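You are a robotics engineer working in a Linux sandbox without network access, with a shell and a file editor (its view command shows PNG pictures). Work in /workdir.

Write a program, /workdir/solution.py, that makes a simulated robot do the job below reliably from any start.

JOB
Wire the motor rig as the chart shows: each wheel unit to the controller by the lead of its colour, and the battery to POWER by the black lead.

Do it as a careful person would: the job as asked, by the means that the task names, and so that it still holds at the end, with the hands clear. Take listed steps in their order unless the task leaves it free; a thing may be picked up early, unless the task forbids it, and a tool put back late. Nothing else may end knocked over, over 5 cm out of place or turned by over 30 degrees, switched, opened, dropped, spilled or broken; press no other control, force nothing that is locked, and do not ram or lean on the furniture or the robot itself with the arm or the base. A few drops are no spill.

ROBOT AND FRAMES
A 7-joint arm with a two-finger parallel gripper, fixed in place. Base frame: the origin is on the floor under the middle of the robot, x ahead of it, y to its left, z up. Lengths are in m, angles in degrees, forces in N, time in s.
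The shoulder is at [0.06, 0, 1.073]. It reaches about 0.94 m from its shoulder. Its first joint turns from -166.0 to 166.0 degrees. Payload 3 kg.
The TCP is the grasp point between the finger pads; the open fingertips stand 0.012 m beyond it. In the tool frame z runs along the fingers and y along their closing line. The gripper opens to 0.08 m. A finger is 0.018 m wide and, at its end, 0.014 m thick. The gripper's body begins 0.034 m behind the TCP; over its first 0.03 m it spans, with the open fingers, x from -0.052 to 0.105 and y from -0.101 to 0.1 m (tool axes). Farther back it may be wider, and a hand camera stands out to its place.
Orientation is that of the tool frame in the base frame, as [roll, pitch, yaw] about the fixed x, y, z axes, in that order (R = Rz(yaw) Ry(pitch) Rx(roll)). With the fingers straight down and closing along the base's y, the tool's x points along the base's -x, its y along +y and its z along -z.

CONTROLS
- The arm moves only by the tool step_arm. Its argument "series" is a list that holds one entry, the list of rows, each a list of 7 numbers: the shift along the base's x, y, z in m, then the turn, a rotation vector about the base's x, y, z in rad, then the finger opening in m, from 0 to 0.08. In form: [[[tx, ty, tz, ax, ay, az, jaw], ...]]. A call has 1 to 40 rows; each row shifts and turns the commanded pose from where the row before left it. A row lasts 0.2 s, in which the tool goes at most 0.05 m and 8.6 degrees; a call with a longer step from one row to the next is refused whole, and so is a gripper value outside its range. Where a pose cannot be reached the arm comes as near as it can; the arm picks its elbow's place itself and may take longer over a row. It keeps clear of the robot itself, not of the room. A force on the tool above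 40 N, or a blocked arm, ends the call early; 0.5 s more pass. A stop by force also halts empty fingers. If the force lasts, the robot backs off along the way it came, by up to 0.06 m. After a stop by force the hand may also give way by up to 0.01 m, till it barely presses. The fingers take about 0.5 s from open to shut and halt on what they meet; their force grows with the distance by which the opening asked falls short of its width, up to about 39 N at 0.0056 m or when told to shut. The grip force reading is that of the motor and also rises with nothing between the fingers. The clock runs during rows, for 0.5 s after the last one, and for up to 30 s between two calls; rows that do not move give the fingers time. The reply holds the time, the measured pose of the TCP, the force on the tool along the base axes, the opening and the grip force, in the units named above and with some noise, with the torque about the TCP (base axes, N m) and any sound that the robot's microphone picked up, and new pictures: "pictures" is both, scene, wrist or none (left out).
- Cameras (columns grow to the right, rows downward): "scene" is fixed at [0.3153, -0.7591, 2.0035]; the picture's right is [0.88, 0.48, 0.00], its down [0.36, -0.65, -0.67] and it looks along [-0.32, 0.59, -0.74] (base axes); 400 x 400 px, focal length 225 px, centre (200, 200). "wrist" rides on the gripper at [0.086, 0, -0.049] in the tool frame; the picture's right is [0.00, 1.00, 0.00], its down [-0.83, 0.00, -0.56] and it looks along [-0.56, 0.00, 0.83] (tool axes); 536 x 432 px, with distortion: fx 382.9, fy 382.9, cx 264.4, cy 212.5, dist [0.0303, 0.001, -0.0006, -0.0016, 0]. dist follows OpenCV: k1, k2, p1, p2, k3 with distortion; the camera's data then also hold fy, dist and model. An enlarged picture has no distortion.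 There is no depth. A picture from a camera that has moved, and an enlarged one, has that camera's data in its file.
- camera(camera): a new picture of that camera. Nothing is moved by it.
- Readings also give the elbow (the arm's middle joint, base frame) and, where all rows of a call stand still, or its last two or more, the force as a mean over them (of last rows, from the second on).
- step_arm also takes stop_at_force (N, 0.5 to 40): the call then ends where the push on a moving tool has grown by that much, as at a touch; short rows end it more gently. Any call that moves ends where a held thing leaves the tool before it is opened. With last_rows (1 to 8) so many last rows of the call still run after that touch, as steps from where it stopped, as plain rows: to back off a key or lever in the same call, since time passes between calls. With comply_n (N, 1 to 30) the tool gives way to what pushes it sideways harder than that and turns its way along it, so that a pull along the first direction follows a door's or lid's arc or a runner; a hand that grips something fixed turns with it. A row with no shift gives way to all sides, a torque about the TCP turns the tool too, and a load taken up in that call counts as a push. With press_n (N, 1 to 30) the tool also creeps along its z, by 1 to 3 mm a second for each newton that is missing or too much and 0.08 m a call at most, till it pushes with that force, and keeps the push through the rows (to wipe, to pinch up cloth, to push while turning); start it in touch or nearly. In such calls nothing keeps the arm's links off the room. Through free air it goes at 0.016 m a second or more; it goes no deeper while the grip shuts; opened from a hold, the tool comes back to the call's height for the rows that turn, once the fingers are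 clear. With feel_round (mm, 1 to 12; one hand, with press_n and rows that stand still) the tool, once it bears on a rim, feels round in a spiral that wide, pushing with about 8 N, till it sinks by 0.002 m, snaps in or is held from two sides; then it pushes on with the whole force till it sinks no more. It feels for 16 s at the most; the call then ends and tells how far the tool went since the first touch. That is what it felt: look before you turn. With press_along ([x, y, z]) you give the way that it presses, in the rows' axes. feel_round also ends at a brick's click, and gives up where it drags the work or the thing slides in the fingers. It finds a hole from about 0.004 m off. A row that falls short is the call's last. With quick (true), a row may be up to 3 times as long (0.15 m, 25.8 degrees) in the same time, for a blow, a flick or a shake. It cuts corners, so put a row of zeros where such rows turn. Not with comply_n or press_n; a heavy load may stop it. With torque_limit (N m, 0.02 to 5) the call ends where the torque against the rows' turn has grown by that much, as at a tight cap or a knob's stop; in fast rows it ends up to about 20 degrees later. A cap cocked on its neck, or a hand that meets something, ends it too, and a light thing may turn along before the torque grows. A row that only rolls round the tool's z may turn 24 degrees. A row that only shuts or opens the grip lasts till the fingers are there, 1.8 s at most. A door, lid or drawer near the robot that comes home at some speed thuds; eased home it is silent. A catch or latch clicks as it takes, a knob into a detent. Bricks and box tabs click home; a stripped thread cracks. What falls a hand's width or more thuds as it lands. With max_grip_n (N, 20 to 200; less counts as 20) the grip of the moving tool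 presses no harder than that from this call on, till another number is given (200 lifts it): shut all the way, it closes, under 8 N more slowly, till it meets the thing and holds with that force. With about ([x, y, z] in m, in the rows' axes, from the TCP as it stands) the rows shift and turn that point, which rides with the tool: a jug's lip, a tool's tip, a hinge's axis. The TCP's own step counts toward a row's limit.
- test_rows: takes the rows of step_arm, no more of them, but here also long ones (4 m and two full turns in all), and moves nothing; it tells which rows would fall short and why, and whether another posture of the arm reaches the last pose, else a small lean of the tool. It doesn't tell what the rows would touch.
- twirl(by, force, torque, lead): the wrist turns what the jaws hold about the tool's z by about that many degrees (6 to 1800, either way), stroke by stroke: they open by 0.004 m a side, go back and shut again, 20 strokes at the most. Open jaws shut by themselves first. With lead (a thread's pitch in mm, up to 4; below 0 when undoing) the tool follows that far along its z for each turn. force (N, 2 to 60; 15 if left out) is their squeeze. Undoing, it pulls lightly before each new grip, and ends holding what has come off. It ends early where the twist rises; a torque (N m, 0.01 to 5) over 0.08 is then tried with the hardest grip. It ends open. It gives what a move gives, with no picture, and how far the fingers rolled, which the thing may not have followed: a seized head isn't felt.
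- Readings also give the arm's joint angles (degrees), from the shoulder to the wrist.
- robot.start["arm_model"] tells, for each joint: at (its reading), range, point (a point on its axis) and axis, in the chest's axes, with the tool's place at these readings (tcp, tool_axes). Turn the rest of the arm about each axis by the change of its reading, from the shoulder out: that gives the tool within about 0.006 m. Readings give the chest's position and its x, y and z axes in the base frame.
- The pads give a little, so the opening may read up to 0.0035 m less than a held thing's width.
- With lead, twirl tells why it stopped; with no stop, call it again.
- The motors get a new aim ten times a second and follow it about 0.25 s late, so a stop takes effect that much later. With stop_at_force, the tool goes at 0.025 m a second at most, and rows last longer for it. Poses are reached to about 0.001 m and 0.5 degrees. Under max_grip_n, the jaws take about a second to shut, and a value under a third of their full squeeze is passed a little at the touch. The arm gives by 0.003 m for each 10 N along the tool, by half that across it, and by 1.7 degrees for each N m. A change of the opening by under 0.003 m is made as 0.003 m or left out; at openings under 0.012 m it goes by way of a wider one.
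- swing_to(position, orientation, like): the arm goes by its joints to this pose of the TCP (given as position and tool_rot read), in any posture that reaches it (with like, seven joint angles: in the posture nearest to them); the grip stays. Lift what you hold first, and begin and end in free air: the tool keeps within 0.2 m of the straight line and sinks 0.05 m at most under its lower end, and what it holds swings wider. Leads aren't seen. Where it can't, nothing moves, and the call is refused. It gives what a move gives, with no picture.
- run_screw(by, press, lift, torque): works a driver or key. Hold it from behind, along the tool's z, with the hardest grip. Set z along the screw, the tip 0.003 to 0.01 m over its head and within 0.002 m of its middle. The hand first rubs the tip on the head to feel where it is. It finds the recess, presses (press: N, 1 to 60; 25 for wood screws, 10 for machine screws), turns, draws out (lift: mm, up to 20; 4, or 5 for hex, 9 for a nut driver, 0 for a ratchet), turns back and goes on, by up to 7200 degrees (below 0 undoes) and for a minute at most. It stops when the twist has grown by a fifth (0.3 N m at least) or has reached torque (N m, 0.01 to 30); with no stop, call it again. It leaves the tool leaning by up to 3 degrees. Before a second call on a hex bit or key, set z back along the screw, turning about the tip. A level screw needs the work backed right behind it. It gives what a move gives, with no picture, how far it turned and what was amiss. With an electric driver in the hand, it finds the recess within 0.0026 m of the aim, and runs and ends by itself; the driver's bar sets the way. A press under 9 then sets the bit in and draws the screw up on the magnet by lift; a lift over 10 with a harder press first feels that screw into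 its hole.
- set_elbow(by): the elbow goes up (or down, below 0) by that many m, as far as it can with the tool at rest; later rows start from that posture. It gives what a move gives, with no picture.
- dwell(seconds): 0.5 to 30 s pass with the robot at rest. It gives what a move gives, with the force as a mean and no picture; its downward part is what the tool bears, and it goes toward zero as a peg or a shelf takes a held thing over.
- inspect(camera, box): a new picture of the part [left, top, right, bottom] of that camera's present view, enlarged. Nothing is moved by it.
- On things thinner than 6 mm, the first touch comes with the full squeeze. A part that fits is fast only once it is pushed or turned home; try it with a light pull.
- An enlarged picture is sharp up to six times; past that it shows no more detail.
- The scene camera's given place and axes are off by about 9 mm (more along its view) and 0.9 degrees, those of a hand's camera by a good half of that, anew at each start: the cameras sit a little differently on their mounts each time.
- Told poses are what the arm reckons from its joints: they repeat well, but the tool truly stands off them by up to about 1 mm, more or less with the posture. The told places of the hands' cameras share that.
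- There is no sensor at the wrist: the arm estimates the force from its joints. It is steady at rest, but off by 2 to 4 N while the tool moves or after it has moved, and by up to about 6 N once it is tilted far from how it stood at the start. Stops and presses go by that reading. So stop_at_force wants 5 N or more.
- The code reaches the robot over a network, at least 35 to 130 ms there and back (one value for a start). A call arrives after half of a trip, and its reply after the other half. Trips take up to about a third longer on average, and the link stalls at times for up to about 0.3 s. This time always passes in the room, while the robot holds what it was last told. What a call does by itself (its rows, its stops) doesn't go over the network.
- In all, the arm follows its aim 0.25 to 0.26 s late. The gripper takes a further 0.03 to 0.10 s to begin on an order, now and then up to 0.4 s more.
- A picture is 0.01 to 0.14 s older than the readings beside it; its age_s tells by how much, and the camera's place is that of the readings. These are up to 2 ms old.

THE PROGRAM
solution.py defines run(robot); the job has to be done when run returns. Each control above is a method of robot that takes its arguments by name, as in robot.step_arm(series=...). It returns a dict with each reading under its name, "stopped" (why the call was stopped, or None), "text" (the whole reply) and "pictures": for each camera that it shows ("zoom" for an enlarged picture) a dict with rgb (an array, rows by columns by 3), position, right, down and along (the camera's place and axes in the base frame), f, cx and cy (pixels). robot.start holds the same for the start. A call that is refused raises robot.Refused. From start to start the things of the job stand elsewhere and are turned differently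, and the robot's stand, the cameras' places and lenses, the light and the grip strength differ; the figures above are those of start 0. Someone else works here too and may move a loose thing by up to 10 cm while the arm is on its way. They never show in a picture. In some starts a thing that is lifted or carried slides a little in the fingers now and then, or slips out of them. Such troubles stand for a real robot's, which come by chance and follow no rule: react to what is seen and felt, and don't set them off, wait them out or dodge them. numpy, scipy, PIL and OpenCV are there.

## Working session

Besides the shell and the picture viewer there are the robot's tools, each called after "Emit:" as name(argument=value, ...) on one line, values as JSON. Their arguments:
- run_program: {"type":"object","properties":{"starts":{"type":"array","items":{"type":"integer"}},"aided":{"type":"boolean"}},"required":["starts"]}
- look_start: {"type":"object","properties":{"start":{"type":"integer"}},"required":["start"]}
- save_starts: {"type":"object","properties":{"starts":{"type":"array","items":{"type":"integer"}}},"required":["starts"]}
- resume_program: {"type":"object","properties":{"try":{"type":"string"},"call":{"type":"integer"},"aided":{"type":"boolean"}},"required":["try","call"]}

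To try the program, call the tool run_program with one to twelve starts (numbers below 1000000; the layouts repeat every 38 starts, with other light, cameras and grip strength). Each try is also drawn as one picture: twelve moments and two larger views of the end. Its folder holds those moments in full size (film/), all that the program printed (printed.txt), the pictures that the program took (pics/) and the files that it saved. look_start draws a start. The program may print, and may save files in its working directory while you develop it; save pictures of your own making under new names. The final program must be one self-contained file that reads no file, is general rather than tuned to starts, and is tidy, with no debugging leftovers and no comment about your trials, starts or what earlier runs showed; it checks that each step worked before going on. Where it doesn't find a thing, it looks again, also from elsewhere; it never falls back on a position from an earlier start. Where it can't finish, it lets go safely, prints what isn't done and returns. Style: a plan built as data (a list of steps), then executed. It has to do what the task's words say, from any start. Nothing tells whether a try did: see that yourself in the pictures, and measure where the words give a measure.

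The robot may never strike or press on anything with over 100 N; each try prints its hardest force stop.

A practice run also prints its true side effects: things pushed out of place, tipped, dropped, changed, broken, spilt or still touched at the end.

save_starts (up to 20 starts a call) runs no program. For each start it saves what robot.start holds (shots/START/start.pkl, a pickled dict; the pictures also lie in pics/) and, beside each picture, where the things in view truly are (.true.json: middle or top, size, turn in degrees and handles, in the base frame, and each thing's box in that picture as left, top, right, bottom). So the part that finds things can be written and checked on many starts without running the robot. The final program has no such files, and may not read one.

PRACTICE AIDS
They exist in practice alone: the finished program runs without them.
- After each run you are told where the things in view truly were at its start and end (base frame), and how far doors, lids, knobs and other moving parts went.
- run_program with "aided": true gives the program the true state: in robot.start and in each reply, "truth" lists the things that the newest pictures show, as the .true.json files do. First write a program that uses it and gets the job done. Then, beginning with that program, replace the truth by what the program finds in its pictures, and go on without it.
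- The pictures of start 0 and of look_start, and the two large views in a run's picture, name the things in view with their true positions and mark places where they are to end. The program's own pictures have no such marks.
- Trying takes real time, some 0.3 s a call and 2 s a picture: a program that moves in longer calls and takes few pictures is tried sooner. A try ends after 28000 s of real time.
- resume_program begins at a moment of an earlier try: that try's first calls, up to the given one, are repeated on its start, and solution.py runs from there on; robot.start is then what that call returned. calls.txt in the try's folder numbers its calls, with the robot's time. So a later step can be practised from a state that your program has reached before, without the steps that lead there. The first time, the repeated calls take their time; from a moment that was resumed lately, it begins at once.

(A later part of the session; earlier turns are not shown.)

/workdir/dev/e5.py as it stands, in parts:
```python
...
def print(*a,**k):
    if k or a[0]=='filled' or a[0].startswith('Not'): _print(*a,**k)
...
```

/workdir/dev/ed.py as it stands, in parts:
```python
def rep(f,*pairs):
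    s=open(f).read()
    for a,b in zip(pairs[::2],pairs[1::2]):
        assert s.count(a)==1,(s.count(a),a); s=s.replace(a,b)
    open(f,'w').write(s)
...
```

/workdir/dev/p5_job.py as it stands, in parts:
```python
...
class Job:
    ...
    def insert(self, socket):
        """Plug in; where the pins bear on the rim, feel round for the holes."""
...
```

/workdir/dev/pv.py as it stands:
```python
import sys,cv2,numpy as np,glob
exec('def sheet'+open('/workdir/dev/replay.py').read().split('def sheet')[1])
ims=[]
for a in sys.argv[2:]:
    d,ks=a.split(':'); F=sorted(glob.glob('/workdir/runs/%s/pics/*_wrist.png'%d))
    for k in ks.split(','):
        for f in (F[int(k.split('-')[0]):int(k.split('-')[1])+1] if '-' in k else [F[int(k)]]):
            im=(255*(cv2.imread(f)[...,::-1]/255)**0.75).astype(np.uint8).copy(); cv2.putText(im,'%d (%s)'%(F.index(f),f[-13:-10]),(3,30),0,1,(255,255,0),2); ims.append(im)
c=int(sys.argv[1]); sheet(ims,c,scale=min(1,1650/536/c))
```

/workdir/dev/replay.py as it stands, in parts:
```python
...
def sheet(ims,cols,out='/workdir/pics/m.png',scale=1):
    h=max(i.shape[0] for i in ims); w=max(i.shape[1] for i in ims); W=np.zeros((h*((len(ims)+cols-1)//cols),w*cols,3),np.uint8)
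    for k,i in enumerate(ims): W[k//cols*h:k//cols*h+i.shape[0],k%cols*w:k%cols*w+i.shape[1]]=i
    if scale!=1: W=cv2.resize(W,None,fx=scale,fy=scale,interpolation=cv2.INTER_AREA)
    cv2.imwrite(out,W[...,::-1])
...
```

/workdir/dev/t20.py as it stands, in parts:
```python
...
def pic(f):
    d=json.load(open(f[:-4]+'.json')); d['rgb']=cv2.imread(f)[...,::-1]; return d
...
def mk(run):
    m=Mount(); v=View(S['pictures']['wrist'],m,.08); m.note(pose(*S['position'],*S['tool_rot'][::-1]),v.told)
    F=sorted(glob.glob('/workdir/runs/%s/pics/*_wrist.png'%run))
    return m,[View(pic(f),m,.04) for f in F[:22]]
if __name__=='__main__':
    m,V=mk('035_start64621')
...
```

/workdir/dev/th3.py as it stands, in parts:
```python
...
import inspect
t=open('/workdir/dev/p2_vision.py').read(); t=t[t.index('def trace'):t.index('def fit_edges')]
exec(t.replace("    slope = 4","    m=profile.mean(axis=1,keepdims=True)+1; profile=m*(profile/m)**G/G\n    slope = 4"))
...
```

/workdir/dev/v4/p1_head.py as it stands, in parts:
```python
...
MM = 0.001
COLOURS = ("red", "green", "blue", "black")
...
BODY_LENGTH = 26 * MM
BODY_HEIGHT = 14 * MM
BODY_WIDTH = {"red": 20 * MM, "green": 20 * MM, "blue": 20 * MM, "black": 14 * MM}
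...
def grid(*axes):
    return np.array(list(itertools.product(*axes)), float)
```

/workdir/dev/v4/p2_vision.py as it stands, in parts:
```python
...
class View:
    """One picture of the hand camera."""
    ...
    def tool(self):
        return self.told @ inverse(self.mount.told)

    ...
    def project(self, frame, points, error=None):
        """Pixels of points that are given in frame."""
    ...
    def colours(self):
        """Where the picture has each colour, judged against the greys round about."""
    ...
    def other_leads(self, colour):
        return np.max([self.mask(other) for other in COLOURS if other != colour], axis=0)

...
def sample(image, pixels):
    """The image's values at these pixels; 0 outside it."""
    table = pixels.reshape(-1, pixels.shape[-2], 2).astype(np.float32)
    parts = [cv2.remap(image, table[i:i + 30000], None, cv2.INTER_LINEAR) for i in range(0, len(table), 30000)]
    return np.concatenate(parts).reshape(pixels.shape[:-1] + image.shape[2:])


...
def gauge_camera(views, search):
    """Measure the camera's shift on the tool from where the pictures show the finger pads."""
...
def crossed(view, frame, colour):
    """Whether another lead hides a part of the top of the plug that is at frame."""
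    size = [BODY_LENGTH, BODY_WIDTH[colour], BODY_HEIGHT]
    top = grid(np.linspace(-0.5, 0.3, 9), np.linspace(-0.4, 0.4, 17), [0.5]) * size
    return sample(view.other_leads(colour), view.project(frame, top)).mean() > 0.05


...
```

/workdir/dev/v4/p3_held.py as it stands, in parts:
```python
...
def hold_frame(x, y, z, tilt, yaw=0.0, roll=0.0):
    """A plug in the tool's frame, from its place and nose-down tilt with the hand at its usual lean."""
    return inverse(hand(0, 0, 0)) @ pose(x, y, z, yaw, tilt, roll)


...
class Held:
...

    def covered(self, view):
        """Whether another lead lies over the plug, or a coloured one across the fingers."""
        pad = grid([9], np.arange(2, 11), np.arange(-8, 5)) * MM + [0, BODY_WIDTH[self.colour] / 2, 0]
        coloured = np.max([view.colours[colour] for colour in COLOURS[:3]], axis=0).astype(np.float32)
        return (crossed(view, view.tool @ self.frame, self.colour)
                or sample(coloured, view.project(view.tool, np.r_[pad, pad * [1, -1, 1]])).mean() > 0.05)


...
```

Emit:
run_program(starts=[95030,98831,102625,106421,110229,114028,117801,121605,125406,129213,133037,136811])

```text
start 95030: the program ran to its end; ended at 388 s after 192 calls; force stops 0; side effects: none; picture: runs/041_start95030/film.png
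truly, at the start (base frame, m): red motor lead middle [0.279, 0.513, 0.743]; red motor plug middle [0.285, 0.649, 0.747], turned -21.0 degrees; red motor plug middle [0.371, 0.604, 0.747], turned -31.0 degrees; green motor lead middle [0.307, 0.498, 0.745]; green motor plug middle [0.416, 0.573, 0.747], turned -77.0 degrees; green motor plug middle [0.439, 0.475, 0.747], turned -78.0 degrees; blue motor lead middle [0.128, 0.532, 0.742]; blue motor plug middle [0.218, 0.63, 0.747], turned -21.0 degrees; black power lead middle [0.435, 0.235, 0.742]; black power plug middle [0.435, 0.369, 0.747], turned -22.0 degrees; black power plug middle [0.528, 0.331, 0.747], turned -22.0 degrees
truly, at the end (base frame, m): red motor lead middle [0.304, 0.592, 0.76]; red motor plug middle [0.317, 0.734, 0.78], turned -45.0 degrees; red motor plug middle [0.392, 0.66, 0.78], turned -45.0 degrees; green motor lead middle [0.405, 0.484, 0.758]; green motor plug middle [0.424, 0.627, 0.78], turned -45.0 degrees; green motor plug middle [0.564, 0.487, 0.78], turned -45.0 degrees; blue motor lead middle [0.282, 0.628, 0.764]; blue motor plug middle [0.246, 0.805, 0.78], turned -45.0 degrees; blue motor plug middle [0.457, 0.594, 0.78], turned -45.0 degrees; black power lead middle [0.486, 0.404, 0.759]; black power plug middle [0.49, 0.562, 0.78], turned -45.0 degrees; black power plug middle [0.642, 0.409, 0.78], turned -45.0 degrees
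The rig is wired.

start 98831: the program ran to its end; ended at 409 s after 199 calls; force stops 0; side effects: none; picture: runs/041_start98831/film.png
truly, at the start (base frame, m): red motor lead middle [0.14, 0.505, 0.743]; red motor plug middle [0.226, 0.608, 0.747], turned -62.0 degrees; red motor plug middle [0.273, 0.519, 0.747], turned -62.0 degrees; green motor lead middle [0.25, 0.432, 0.743]; green motor plug middle [0.349, 0.522, 0.747], turned -70.0 degrees; green motor plug middle [0.384, 0.428, 0.747], turned -70.0 degrees; blue motor lead middle [0.02, 0.66, 0.743]; blue motor plug middle [0.153, 0.663, 0.747], turned -67.0 degrees; black power lead middle [0.368, 0.254, 0.743]; black power plug middle [0.466, 0.345, 0.747], turned -69.0 degrees; black power plug middle [0.501, 0.251, 0.747], turned -69.0 degrees
truly, at the end (base frame, m): red motor lead middle [0.198, 0.54, 0.757]; red motor plug middle [0.246, 0.664, 0.78], turned -45.0 degrees; red motor plug middle [0.321, 0.589, 0.78], turned -45.0 degrees; green motor lead middle [0.343, 0.404, 0.758]; green motor plug middle [0.354, 0.556, 0.78], turned -45.0 degrees; green motor plug middle [0.494, 0.416, 0.78], turned -45.0 degrees; blue motor lead middle [0.211, 0.558, 0.764]; blue motor plug middle [0.176, 0.734, 0.78], turned -45.0 degrees; blue motor plug middle [0.386, 0.524, 0.78], turned -45.0 degrees; black power lead middle [0.413, 0.336, 0.759]; black power plug middle [0.419, 0.491, 0.78], turned -45.0 degrees; black power plug middle [0.572, 0.339, 0.78], turned -45.0 degrees
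connect the blue lead to the wheel unit: the plug has slid too far in the fingers
The rig is wired.

start 102625: the program ran to its end; ended at 423 s after 202 calls; force stops 0; side effects: none; picture: runs/041_start102625/film.png
truly, at the start (base frame, m): red motor lead middle [0.306, 0.264, 0.743]; red motor plug middle [0.373, 0.381, 0.747], turned -51.0 degrees; red motor plug middle [0.433, 0.301, 0.747], turned -53.0 degrees; green motor lead middle [0.285, 0.277, 0.744]; green motor plug middle [0.405, 0.334, 0.747], turned -50.0 degrees; blue motor lead middle [0.144, 0.473, 0.743]; black power lead middle [0.409, 0.084, 0.741]; black power plug middle [0.392, 0.217, 0.747], turned -15.0 degrees; black power plug middle [0.489, 0.191, 0.747], turned -15.0 degrees; wiring chart middle [0.666, 0.599, 0.873], turned -43.0 degrees
truly, at the end (base frame, m): red motor lead middle [0.368, 0.412, 0.77]; red motor plug middle [0.353, 0.558, 0.78], turned -45.0 degrees; red motor plug middle [0.427, 0.483, 0.78], turned -45.0 degrees; green motor lead middle [0.435, 0.338, 0.766]; green motor plug middle [0.46, 0.45, 0.78], turned -45.0 degrees; green motor plug middle [0.6, 0.31, 0.78], turned 135.0 degrees; blue motor lead middle [0.317, 0.452, 0.763]; blue motor plug middle [0.282, 0.628, 0.78], turned -45.0 degrees; blue motor plug middle [0.492, 0.418, 0.78], turned -45.0 degrees; black power lead middle [0.52, 0.229, 0.758]; black power plug middle [0.525, 0.385, 0.78], turned -45.0 degrees; black power plug middle [0.678, 0.232, 0.78], turned -45.0 degrees
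The rig is wired.

start 106421: the program ran to its end; ended at 364 s after 181 calls; force stops 0; side effects: none; picture: runs/041_start106421/film.png
truly, at the start (base frame, m): red motor lead middle [0.355, 0.378, 0.743]; red motor plug middle [0.477, 0.431, 0.747], turned -45.0 degrees; green motor lead middle [0.461, 0.268, 0.743]; green motor plug middle [0.548, 0.369, 0.747], turned -63.0 degrees; green motor plug middle [0.594, 0.28, 0.747], turned -63.0 degrees; blue motor lead middle [0.222, 0.51, 0.743]; black power lead middle [0.49, 0.143, 0.743]; black power plug middle [0.515, 0.275, 0.747], turned -31.0 degrees; black power plug middle [0.599, 0.221, 0.747], turned -32.0 degrees
truly, at the end (base frame, m): red motor lead middle [0.381, 0.429, 0.758]; red motor plug middle [0.423, 0.558, 0.78], turned -45.0 degrees; red motor plug middle [0.498, 0.483, 0.78], turned -45.0 degrees; green motor lead middle [0.518, 0.299, 0.758]; green motor plug middle [0.531, 0.45, 0.78], turned -45.0 degrees; green motor plug middle [0.671, 0.31, 0.78], turned -45.0 degrees; blue motor lead middle [0.386, 0.453, 0.764]; blue motor plug middle [0.352, 0.628, 0.78], turned -45.0 degrees; blue motor plug middle [0.563, 0.418, 0.78], turned -45.0 degrees; black power lead middle [0.592, 0.228, 0.759]; black power plug middle [0.596, 0.385, 0.78], turned -45.0 degrees; black power plug middle [0.749, 0.233, 0.78], turned -45.0 degrees
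The rig is wired.

start 110229: the program ran to its end; ended at 394 s after 193 calls; force stops 0; side effects: none; picture: runs/041_start110229/film.png
truly, at the start (base frame, m): red motor lead middle [0.398, 0.385, 0.743]; green motor lead middle [0.526, 0.307, 0.743]; green motor plug middle [0.597, 0.418, 0.747], turned -52.0 degrees; green motor plug middle [0.658, 0.339, 0.747], turned -53.0 degrees; blue motor lead middle [0.236, 0.591, 0.743]; black power lead middle [0.538, 0.184, 0.742]; black power plug middle [0.575, 0.315, 0.747], turned -36.0 degrees; black power plug middle [0.655, 0.247, 0.747], turned -41.0 degrees
truly, at the end (base frame, m): red motor lead middle [0.446, 0.505, 0.757]; red motor plug middle [0.494, 0.628, 0.78], turned -45.0 degrees; red motor plug middle [0.569, 0.553, 0.78], turned -45.0 degrees; green motor lead middle [0.588, 0.371, 0.758]; green motor plug middle [0.601, 0.521, 0.78], turned -45.0 degrees; green motor plug middle [0.741, 0.381, 0.78], turned -45.0 degrees; blue motor lead middle [0.458, 0.522, 0.764]; blue motor plug middle [0.423, 0.699, 0.78], turned -45.0 degrees; blue motor plug middle [0.634, 0.488, 0.78], turned -45.0 degrees; black power lead middle [0.663, 0.298, 0.759]; black power plug middle [0.667, 0.456, 0.78], turned -45.0 degrees; black power plug middle [0.819, 0.303, 0.78], turned -45.0 degrees
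The rig is wired.

start 114028: the program ran to its end; ended at 422 s after 206 calls; force stops 0; side effects: none; picture: runs/041_start114028/film.png
truly, at the start (base frame, m): red motor lead middle [0.426, 0.468, 0.743]; red motor plug middle [0.476, 0.592, 0.747], turned -44.0 degrees; red motor plug middle [0.548, 0.522, 0.747], turned -44.0 degrees; green motor lead middle [0.528, 0.356, 0.743]; green motor plug middle [0.596, 0.471, 0.747], turned -52.0 degrees; green motor plug middle [0.657, 0.391, 0.747], turned -52.0 degrees; blue motor lead middle [0.31, 0.531, 0.743]; blue motor plug middle [0.384, 0.642, 0.747], turned -12.0 degrees; black power lead middle [0.516, 0.178, 0.74]; black power plug middle [0.507, 0.311, 0.747], turned -18.0 degrees; black power plug middle [0.602, 0.28, 0.747], turned -18.0 degrees
truly, at the end (base frame, m): red motor lead middle [0.414, 0.537, 0.757]; red motor plug middle [0.458, 0.664, 0.78], turned -45.0 degrees; red motor plug middle [0.533, 0.589, 0.78], turned -45.0 degrees; green motor lead middle [0.563, 0.397, 0.757]; green motor plug middle [0.566, 0.556, 0.78], turned -42.0 degrees; green motor plug middle [0.706, 0.416, 0.78], turned -45.0 degrees; blue motor lead middle [0.422, 0.558, 0.764]; blue motor plug middle [0.388, 0.734, 0.78], turned -45.0 degrees; blue motor plug middle [0.598, 0.524, 0.78], turned -45.0 degrees; black power lead middle [0.627, 0.334, 0.759]; black power plug middle [0.631, 0.491, 0.78], turned -45.0 degrees; black power plug middle [0.784, 0.339, 0.78], turned -45.0 degrees
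connect the black lead to the controller: the fingers missed the plug
The rig is wired.

start 117801: the program ran to its end; ended at 447 s after 224 calls; force stops 0; side effects: none; picture: runs/041_start117801/film.png
truly, at the start (base frame, m): red motor lead middle [0.265, 0.38, 0.743]; green motor lead middle [0.337, 0.255, 0.744]; green motor plug middle [0.468, 0.278, 0.747], turned -52.0 degrees; blue motor lead middle [0.121, 0.436, 0.743]; black power lead middle [0.444, 0.228, 0.743]; black power plug middle [0.572, 0.269, 0.747], turned -51.0 degrees
truly, at the end (base frame, m): red motor lead middle [0.306, 0.432, 0.758]; red motor plug middle [0.352, 0.558, 0.78], turned -45.0 degrees; red motor plug middle [0.427, 0.483, 0.78], turned -45.0 degrees; green motor lead middle [0.447, 0.299, 0.758]; green motor plug middle [0.46, 0.45, 0.78], turned -45.0 degrees; green motor plug middle [0.6, 0.31, 0.78], turned -45.0 degrees; blue motor lead middle [0.317, 0.451, 0.764]; blue motor plug middle [0.282, 0.628, 0.78], turned -45.0 degrees; blue motor plug middle [0.492, 0.418, 0.779], turned -45.0 degrees; black power lead middle [0.522, 0.227, 0.759]; black power plug middle [0.525, 0.385, 0.78], turned -45.0 degrees; black power plug middle [0.678, 0.233, 0.78], turned -45.0 degrees
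connect the red lead to the controller: the plug has slid too far in the fingers
The rig is wired.

start 121605: the program ran to its end; ended at 1262 s after 504 calls; force stops 2, the hardest at 49 N; side effects: none; picture: runs/041_start121605/film.png
truly, at the start (base frame, m): red motor lead middle [0.262, 0.408, 0.743]; red motor plug middle [0.336, 0.52, 0.747], turned -56.0 degrees; red motor plug middle [0.393, 0.437, 0.747], turned -56.0 degrees; green motor lead middle [0.383, 0.348, 0.743]; green motor plug middle [0.452, 0.466, 0.747], turned -56.0 degrees; green motor plug middle [0.508, 0.384, 0.747], turned -56.0 degrees; blue motor lead middle [0.171, 0.502, 0.743]; blue motor plug middle [0.17, 0.635, 0.747], turned -21.0 degrees; blue motor plug middle [0.263, 0.599, 0.747], turned -21.0 degrees; black power lead middle [0.53, 0.227, 0.743]; black power plug middle [0.64, 0.303, 0.747], turned -78.0 degrees; black power plug middle [0.662, 0.205, 0.747], turned -78.0 degrees
truly, at the end (base frame, m): red motor lead middle [0.305, 0.504, 0.757]; red motor plug middle [0.352, 0.628, 0.78], turned -45.0 degrees; red motor plug middle [0.427, 0.553, 0.78], turned -45.0 degrees; green motor lead middle [0.416, 0.437, 0.769]; green motor plug middle [0.46, 0.521, 0.78], turned 135.0 degrees; green motor plug middle [0.495, 0.338, 0.752], turned -89.0 degrees; blue motor lead middle [0.318, 0.522, 0.764]; blue motor plug middle [0.282, 0.699, 0.78], turned -45.0 degrees; blue motor plug middle [0.492, 0.488, 0.78], turned -45.0 degrees; black power lead middle [0.505, 0.324, 0.758]; black power plug middle [0.524, 0.456, 0.779], turned -46.0 degrees; black power plug middle [0.677, 0.304, 0.78], turned -48.0 degrees
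connect the green lead to the wheel unit: the plug has to be freed from another lead first
connect the blue lead to the controller: the arm was stopped in row 12: the force on the tool passed its limit at 49 N (the readings are from after the stop); the commanded pose is now the measured one
connect the black lead to the controller: the plug has to be freed from another lead first
check the wiring: not every plug is home
connect the green lead to the controller: the fingers missed the plug
connect the green lead to the controller: the fingers missed the plug
connect the green lead to the controller: the plug has to be turned first
connect the green lead to the wheel unit: the plug has to be turned first
connect the green lead to the wheel unit: the plug has to be turned first
connect the green lead to the wheel unit: the plug has to be turned first
connect the green lead to the wheel unit: the plug has to be turned first
connect the green lead to the wheel unit: the fingers missed the plug
connect the green lead to the wheel unit: the plug has to be turned first
check the wiring: not every plug is home
connect the green lead to the wheel unit: the fingers missed the plug
connect the green lead to the wheel unit: the plug has to be freed from another lead first
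connect the green lead to the wheel unit: the plug has to be turned first
connect the green lead to the wheel unit: the plug has to be turned first
connect the green lead to the wheel unit: the plug has to be turned first
connect the green lead to the wheel unit: the plug has to be turned first
check the wiring: not every plug is home
Not done: the green lead to the wheel unit.

start 125406: the program ran to its end; ended at 434 s after 209 calls; force stops 0; side effects: none; picture: runs/041_start125406/film.png
truly, at the start (base frame, m): red motor lead middle [0.346, 0.493, 0.743]; green motor lead middle [0.343, 0.445, 0.744]; green motor plug middle [0.473, 0.471, 0.747], turned -57.0 degrees; blue motor lead middle [0.224, 0.61, 0.743]; black power lead middle [0.406, 0.261, 0.742]; black power plug middle [0.467, 0.381, 0.747], turned -49.0 degrees; black power plug middle [0.533, 0.305, 0.747], turned -49.0 degrees
truly, at the end (base frame, m): red motor lead middle [0.362, 0.53, 0.76]; red motor plug middle [0.388, 0.664, 0.78], turned -45.0 degrees; red motor plug middle [0.463, 0.589, 0.78], turned -45.0 degrees; green motor lead middle [0.484, 0.404, 0.758]; green motor plug middle [0.495, 0.556, 0.78], turned -45.0 degrees; green motor plug middle [0.635, 0.416, 0.78], turned -45.0 degrees; blue motor lead middle [0.352, 0.559, 0.763]; blue motor plug middle [0.317, 0.734, 0.78], turned -45.0 degrees; blue motor plug middle [0.528, 0.524, 0.78], turned -45.0 degrees; black power lead middle [0.555, 0.335, 0.758]; black power plug middle [0.56, 0.491, 0.78], turned -45.0 degrees; black power plug middle [0.713, 0.339, 0.78], turned -45.0 degrees
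connect the red lead to the controller: the plug has to be freed from another lead first
The rig is wired.

start 129213: the program ran to its end; ended at 360 s after 181 calls; force stops 0; side effects: none; picture: runs/041_start129213/film.png
truly, at the start (base frame, m): red motor lead middle [0.18, 0.548, 0.744]; red motor plug middle [0.289, 0.639, 0.747], turned -84.0 degrees; red motor plug middle [0.3, 0.539, 0.747], turned -84.0 degrees; green motor lead middle [0.35, 0.383, 0.743]; green motor plug middle [0.402, 0.506, 0.747], turned -45.0 degrees; green motor plug middle [0.473, 0.435, 0.747], turned -45.0 degrees; blue motor lead middle [0.092, 0.48, 0.741]; blue motor plug middle [0.151, 0.6, 0.747], turned -48.0 degrees; blue motor plug middle [0.218, 0.525, 0.747], turned -48.0 degrees; black power lead middle [0.4, 0.254, 0.743]; black power plug middle [0.466, 0.37, 0.747], turned -52.0 degrees; black power plug middle [0.528, 0.292, 0.747], turned -52.0 degrees
truly, at the end (base frame, m): red motor lead middle [0.262, 0.558, 0.759]; red motor plug middle [0.281, 0.699, 0.78], turned -45.0 degrees; red motor plug middle [0.356, 0.624, 0.78], turned -45.0 degrees; green motor lead middle [0.376, 0.441, 0.757]; green motor plug middle [0.389, 0.592, 0.78], turned -45.0 degrees; green motor plug middle [0.529, 0.452, 0.78], turned -45.0 degrees; blue motor lead middle [0.246, 0.595, 0.76]; blue motor plug middle [0.211, 0.77, 0.78], turned -45.0 degrees; blue motor plug middle [0.421, 0.559, 0.78], turned -45.0 degrees; black power lead middle [0.448, 0.371, 0.759]; black power plug middle [0.454, 0.527, 0.78], turned -45.0 degrees; black power plug middle [0.607, 0.374, 0.78], turned -45.0 degrees
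The rig is wired.

start 133037: the program ran to its end; ended at 356 s after 179 calls; force stops 0; side effects: none; picture: runs/041_start133037/film.png
truly, at the start (base frame, m): red motor lead middle [0.321, 0.519, 0.743]; red motor plug middle [0.4, 0.627, 0.747], turned -58.0 degrees; red motor plug middle [0.453, 0.543, 0.747], turned -58.0 degrees; green motor lead middle [0.501, 0.368, 0.743]; green motor plug middle [0.532, 0.498, 0.747], turned -35.0 degrees; green motor plug middle [0.613, 0.44, 0.747], turned -36.0 degrees; blue motor lead middle [0.183, 0.665, 0.743]; blue motor plug middle [0.316, 0.659, 0.747], turned -70.0 degrees; black power lead middle [0.509, 0.271, 0.744]; black power plug middle [0.607, 0.361, 0.747], turned -70.0 degrees; black power plug middle [0.644, 0.267, 0.747], turned -70.0 degrees
truly, at the end (base frame, m): red motor lead middle [0.381, 0.57, 0.758]; red motor plug middle [0.423, 0.699, 0.78], turned -45.0 degrees; red motor plug middle [0.498, 0.624, 0.78], turned -45.0 degrees; green motor lead middle [0.517, 0.441, 0.757]; green motor plug middle [0.53, 0.592, 0.78], turned -45.0 degrees; green motor plug middle [0.67, 0.452, 0.779], turned -45.0 degrees; blue motor lead middle [0.387, 0.594, 0.764]; blue motor plug middle [0.352, 0.77, 0.78], turned -45.0 degrees; blue motor plug middle [0.563, 0.559, 0.78], turned -45.0 degrees; black power lead middle [0.59, 0.371, 0.759]; black power plug middle [0.596, 0.527, 0.78], turned -45.0 degrees; black power plug middle [0.749, 0.374, 0.78], turned -45.0 degrees
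The rig is wired.

start 136811: the program ran to its end; ended at 393 s after 190 calls; force stops 0; side effects: none; picture: runs/041_start136811/film.png
truly, at the start (base frame, m): red motor lead middle [0.469, 0.302, 0.743]; red motor plug middle [0.51, 0.429, 0.747], turned -40.0 degrees; red motor plug middle [0.587, 0.366, 0.747], turned -40.0 degrees; green motor lead middle [0.571, 0.334, 0.743]; green motor plug middle [0.629, 0.454, 0.747], turned -48.0 degrees; green motor plug middle [0.696, 0.38, 0.747], turned -48.0 degrees; black power lead middle [0.59, 0.119, 0.741]; black power plug middle [0.614, 0.25, 0.747], turned -32.0 degrees; black power plug middle [0.698, 0.197, 0.747], turned -32.0 degrees
truly, at the end (base frame, m): red motor lead middle [0.448, 0.502, 0.758]; red motor plug middle [0.494, 0.628, 0.78], turned -45.0 degrees; red motor plug middle [0.569, 0.553, 0.78], turned -45.0 degrees; green motor lead middle [0.588, 0.37, 0.758]; green motor plug middle [0.601, 0.521, 0.78], turned -45.0 degrees; green motor plug middle [0.741, 0.381, 0.78], turned -45.0 degrees; blue motor lead middle [0.458, 0.524, 0.76]; blue motor plug middle [0.423, 0.699, 0.78], turned -45.0 degrees; blue motor plug middle [0.634, 0.488, 0.78], turned -45.0 degrees; black power lead middle [0.661, 0.3, 0.759]; black power plug middle [0.667, 0.456, 0.78], turned -45.0 degrees; black power plug middle [0.819, 0.303, 0.78], turned -45.0 degrees
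The rig is wired.
```

```bash
cd /workdir; ls runs/041_start121605/pics/*_wrist.png | wc -l; python3 dev/pv.py 6 041_start121605:3-4,9-42
```

```text
137
```

View /workdir/pics/m.png

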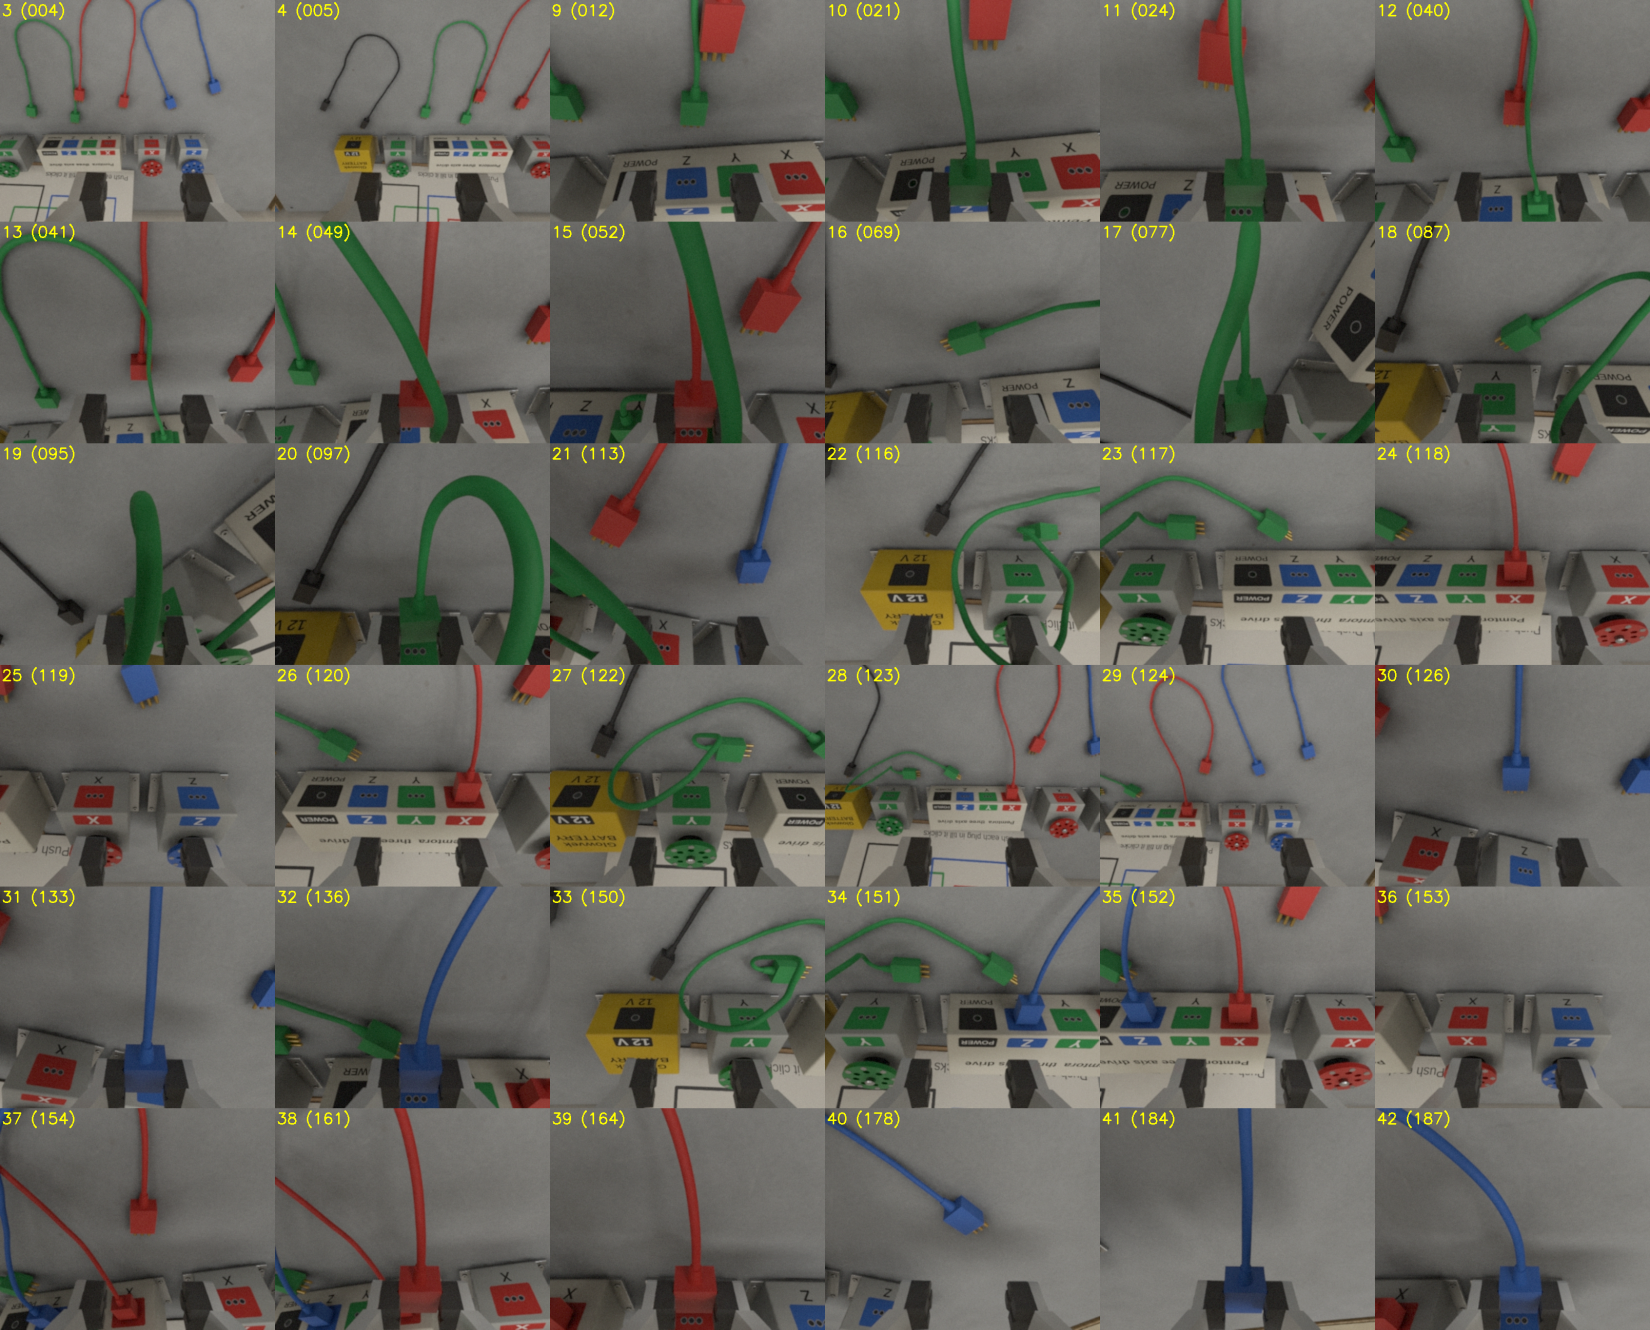

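```bash
cd /workdir; cat > dev/t22.py <<'E'
import sys; sys.path.insert(0,'/workdir/dev')
from t20 import *
F=sorted(glob.glob('/workdir/runs/041_start121605/pics/*_wrist.png'))
m,V=mk('041_start121605'); gauge_camera(V[3:5],True); print(m.error)
v=View(pic(F[14]),m,.019)
pad = grid([9], np.arange(2, 11), np.arange(-8, 5)) * MM + [0, 0.01, 0]
P=v.project(v.tool,np.r_[pad,pad*[1,-1,1]])
col=np.max([v.colours[c] for c in COLOURS[:3]],axis=0).astype(np.float32); print('pad',sample(col,P).mean())
fr=v.tool@hold_frame(.002,0,-.011,0)
top = grid(np.linspace(-0.5, 0.3, 9), np.linspace(-0.4, 0.4, 17), [0.5]) * [BODY_LENGTH,.02,BODY_HEIGHT]; T=v.project(fr,top); print('top',sample(v.other_leads('red'),T).mean())
im=(255*(v.rgb/255)**.6).astype(np.uint8).copy()
for p in P: cv2.circle(im,tuple(p.astype(int)),1,(255,255,0),-1)
for p in T: cv2.circle(im,tuple(p.astype(int)),1,(0,255,255),-1)
mk_=np.dstack([v.colours['red'],v.colours['green'],v.colours['black']]).astype(np.uint8)*200+((1-v.unhidden)*55).astype(np.uint8)[...,None]
sheet([im,mk_],2)
E
python3 dev/t22.py
```

```text
[ 0.01 -0.   -0.01  0.    0.    0.  ]
pad 0.045405984
top 0.017629188
```

View /workdir/pics/m.png

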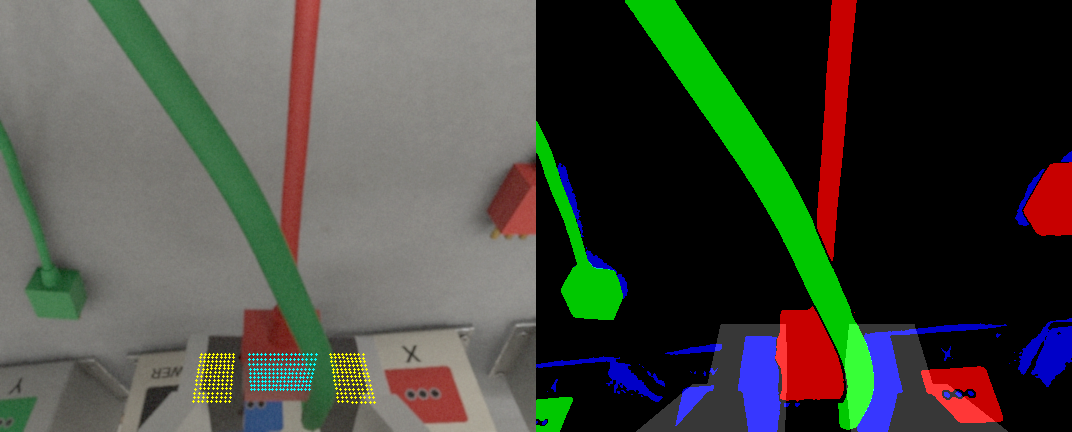

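```bash
cd /workdir; nproc; cat > dev/t23.py <<'E'
import sys,os; sys.path.insert(0,'/workdir/dev')
from t20 import *
from multiprocessing import Pool
def one(d):
    run=d.split('/')[-1]; A=sorted(f for f in glob.glob(d+'/pics/*.png') if 'scene' not in f)
    m,V=mk(run)
    if len(V)<9 or not gauge_camera(V[3:5],True): return []
    out=[]
    for i,f in enumerate(A):
        if 'zoom' in f and 'wrist' in A[i-2]:
            v=View(pic(A[i-2]),m,.019); fr=v.tool@hold_frame(.002,0,-.011,0)
            back=v.project(fr,grid([-13],np.linspace(-5,5,5),np.linspace(-5,5,5))*MM)
            sh=[sample(v.colours[c].astype(np.float32),back).mean() for c in COLOURS[:3]]
            c=COLOURS[np.argmax(sh)] if max(sh)>.4 else 'black'
            seam=grid([9],np.arange(-2,3),np.arange(-5,5))*MM+[0,BODY_WIDTH[c]/2,0]
            mask=np.max([v.colours[o] for o in COLOURS[:3] if o!=c],axis=0).astype(np.float32)
            s=sample(mask,v.project(v.tool,np.r_[seam,seam*[1,-1,1]])).mean()
            L=0
            for o in COLOURS:
                if o==c: continue
                v.jaw=BODY_WIDTH[c]-.001
                t=(cv2.distanceTransform(v.mask(o).astype(np.uint8),cv2.DIST_L2,5)>13).astype(np.uint8)
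                st=cv2.connectedComponentsWithStats(t)[2][1:]
                L=max([L,*np.hypot(st[:,2],st[:,3])])
            out.append((A[i-2],c,float(s),float(L)))
    return out
if __name__=='__main__':
    D=[d for p in ('025','028','029','03[0-5]','041') for d in sorted(glob.glob('/workdir/runs/%s_*'%p))]
    R=sum(Pool(4).map(one,D),[]); pickle.dump(R,open('/workdir/dev/seam.pkl','wb')); print(len(R))
    print(np.sort([r[2] for r in R])[::-1][:30].round(2)); print(np.sort([r[3] for r in R])[::-1][:40].round())
    ims=[]
    for r in sorted(R,key=lambda r:-r[2])[:12]+sorted(R,key=lambda r:-r[3])[:18]:
        im=(255*(cv2.imread(r[0])[...,::-1]/255)**.7).astype(np.uint8).copy(); cv2.putText(im,'%s %.2f %d'%(r[0].split('/')[-3].replace('start',''),r[2],r[3]),(3,30),0,1,(255,255,0),2); ims.append(im)
    sheet(ims,6,scale=.5)
E
OMP_NUM_THREADS=1 timeout 560 python3 dev/t23.py
```

```text
2
879
[0.98 0.5  0.01 0.01 0.01 0.01 0.01 0.01 0.01 0.   0.   0.   0.   0.   0.   0.   0.   0.   0.   0.   0.   0.   0.   0.   0.   0.   0.   0.   0.   0.  ]
[388. 376. 358. 320. 315. 270. 254. 214. 210. 209. 176. 176. 175. 174. 157. 156. 156. 150. 149. 149. 148. 146. 145. 144. 142. 141. 139. 137. 137. 137. 136. 136. 135.
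 135. 135. 132. 131. 131. 130. 130.]
```

View /workdir/pics/m.png

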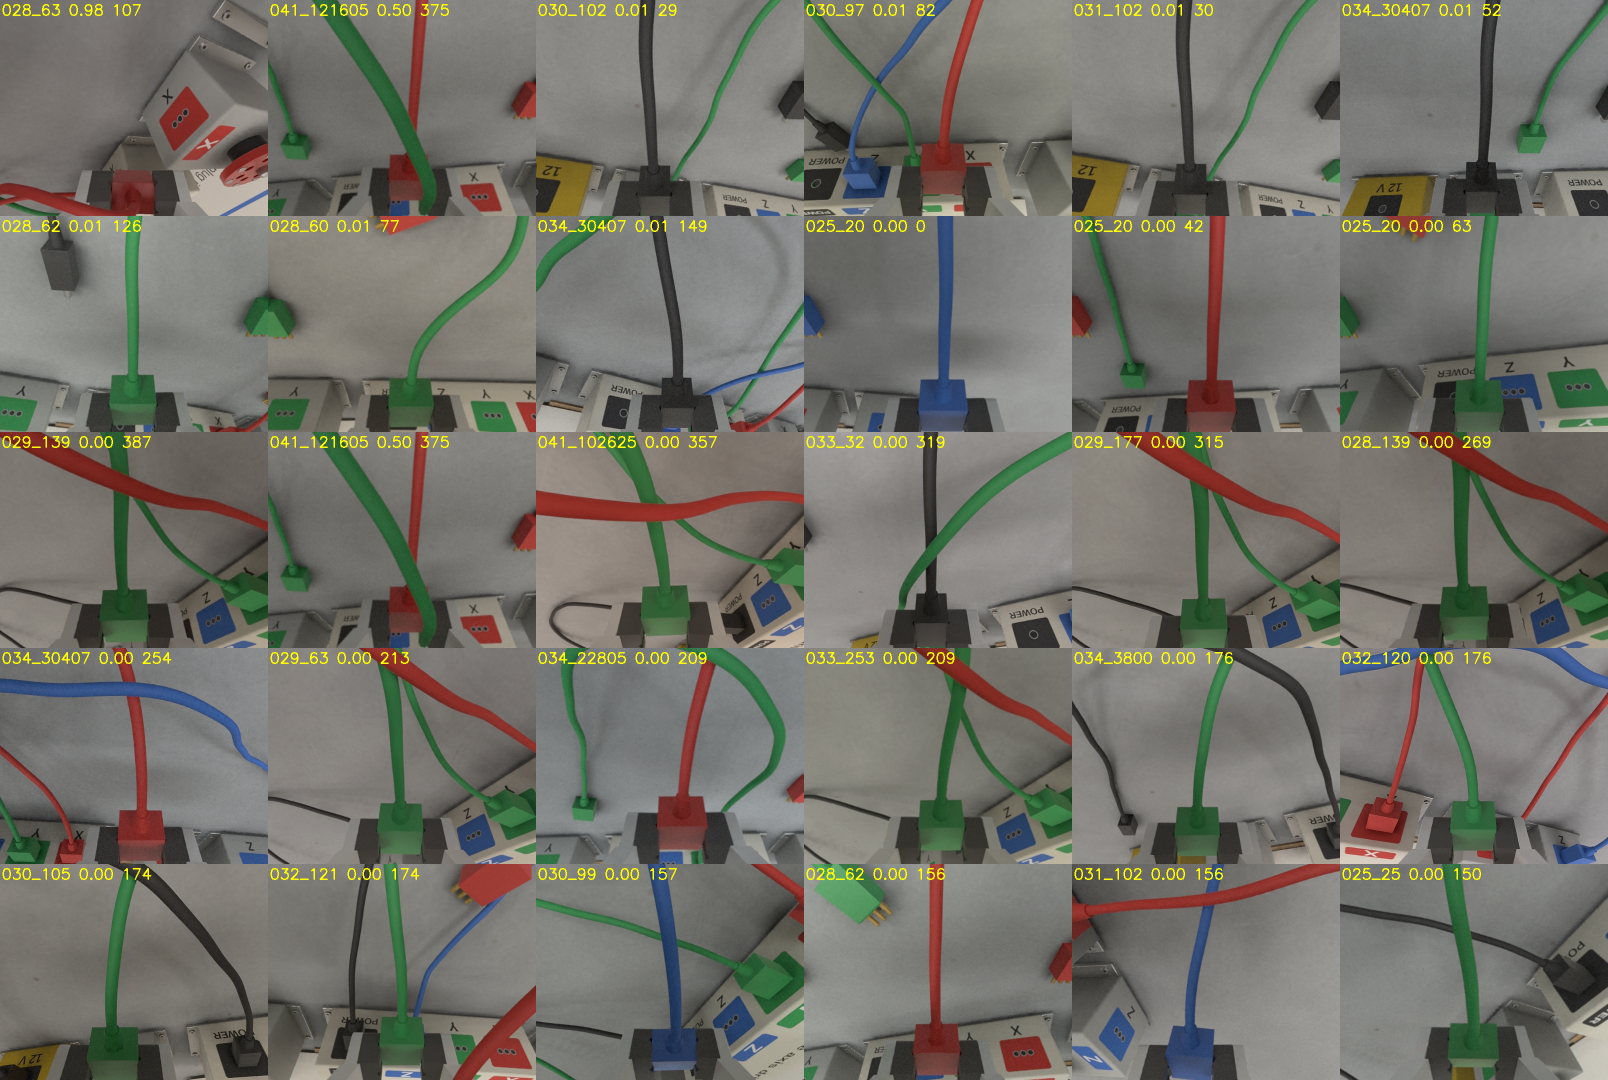

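```bash
cd /workdir/dev; python3 - <<'E'
exec(open('ed.py').read())
f=[p for p in ('p2_vision.py','p3_held.py','p4_arm.py') if 'def covered' in open(p).read()][0]
rep(f,'''        """Whether another lead lies over the plug, or a coloured one across the fingers."""
        pad = grid([9], np.arange(2, 11), np.arange(-8, 5)) * MM + [0, BODY_WIDTH[self.colour] / 2, 0]
        coloured = np.max([view.colours[colour] for colour in COLOURS[:3]], axis=0).astype(np.float32)
        return (crossed(view, view.tool @ self.frame, self.colour)
                or sample(coloured, view.project(view.tool, np.r_[pad, pad * [1, -1, 1]])).mean() > 0.05)
''','''        """Whether another lead lies over the plug or along its seams with the pads, or any lead across the pads."""
        def on_pads(colours, ys, zs):
            points = grid([9], ys, zs) * MM + [0, BODY_WIDTH[self.colour] / 2, 0]
            mask = np.max([view.colours[colour] for colour in colours], axis=0).astype(np.float32)
            return sample(mask, view.project(view.tool, np.r_[points, points * [1, -1, 1]])).mean() > 0.05

        bright = set(COLOURS) - {"black"}
        return (crossed(view, view.tool @ self.frame, self.colour)
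                or on_pads(bright - {self.colour}, range(-2, 3), range(-5, 5))
                or on_pads(bright, range(2, 11), range(-8, 5)))
''')
E
bash b.sh; cd ..; python3 dev/pv.py 6 041_start121605:66-101
```

```text
(no output)
```

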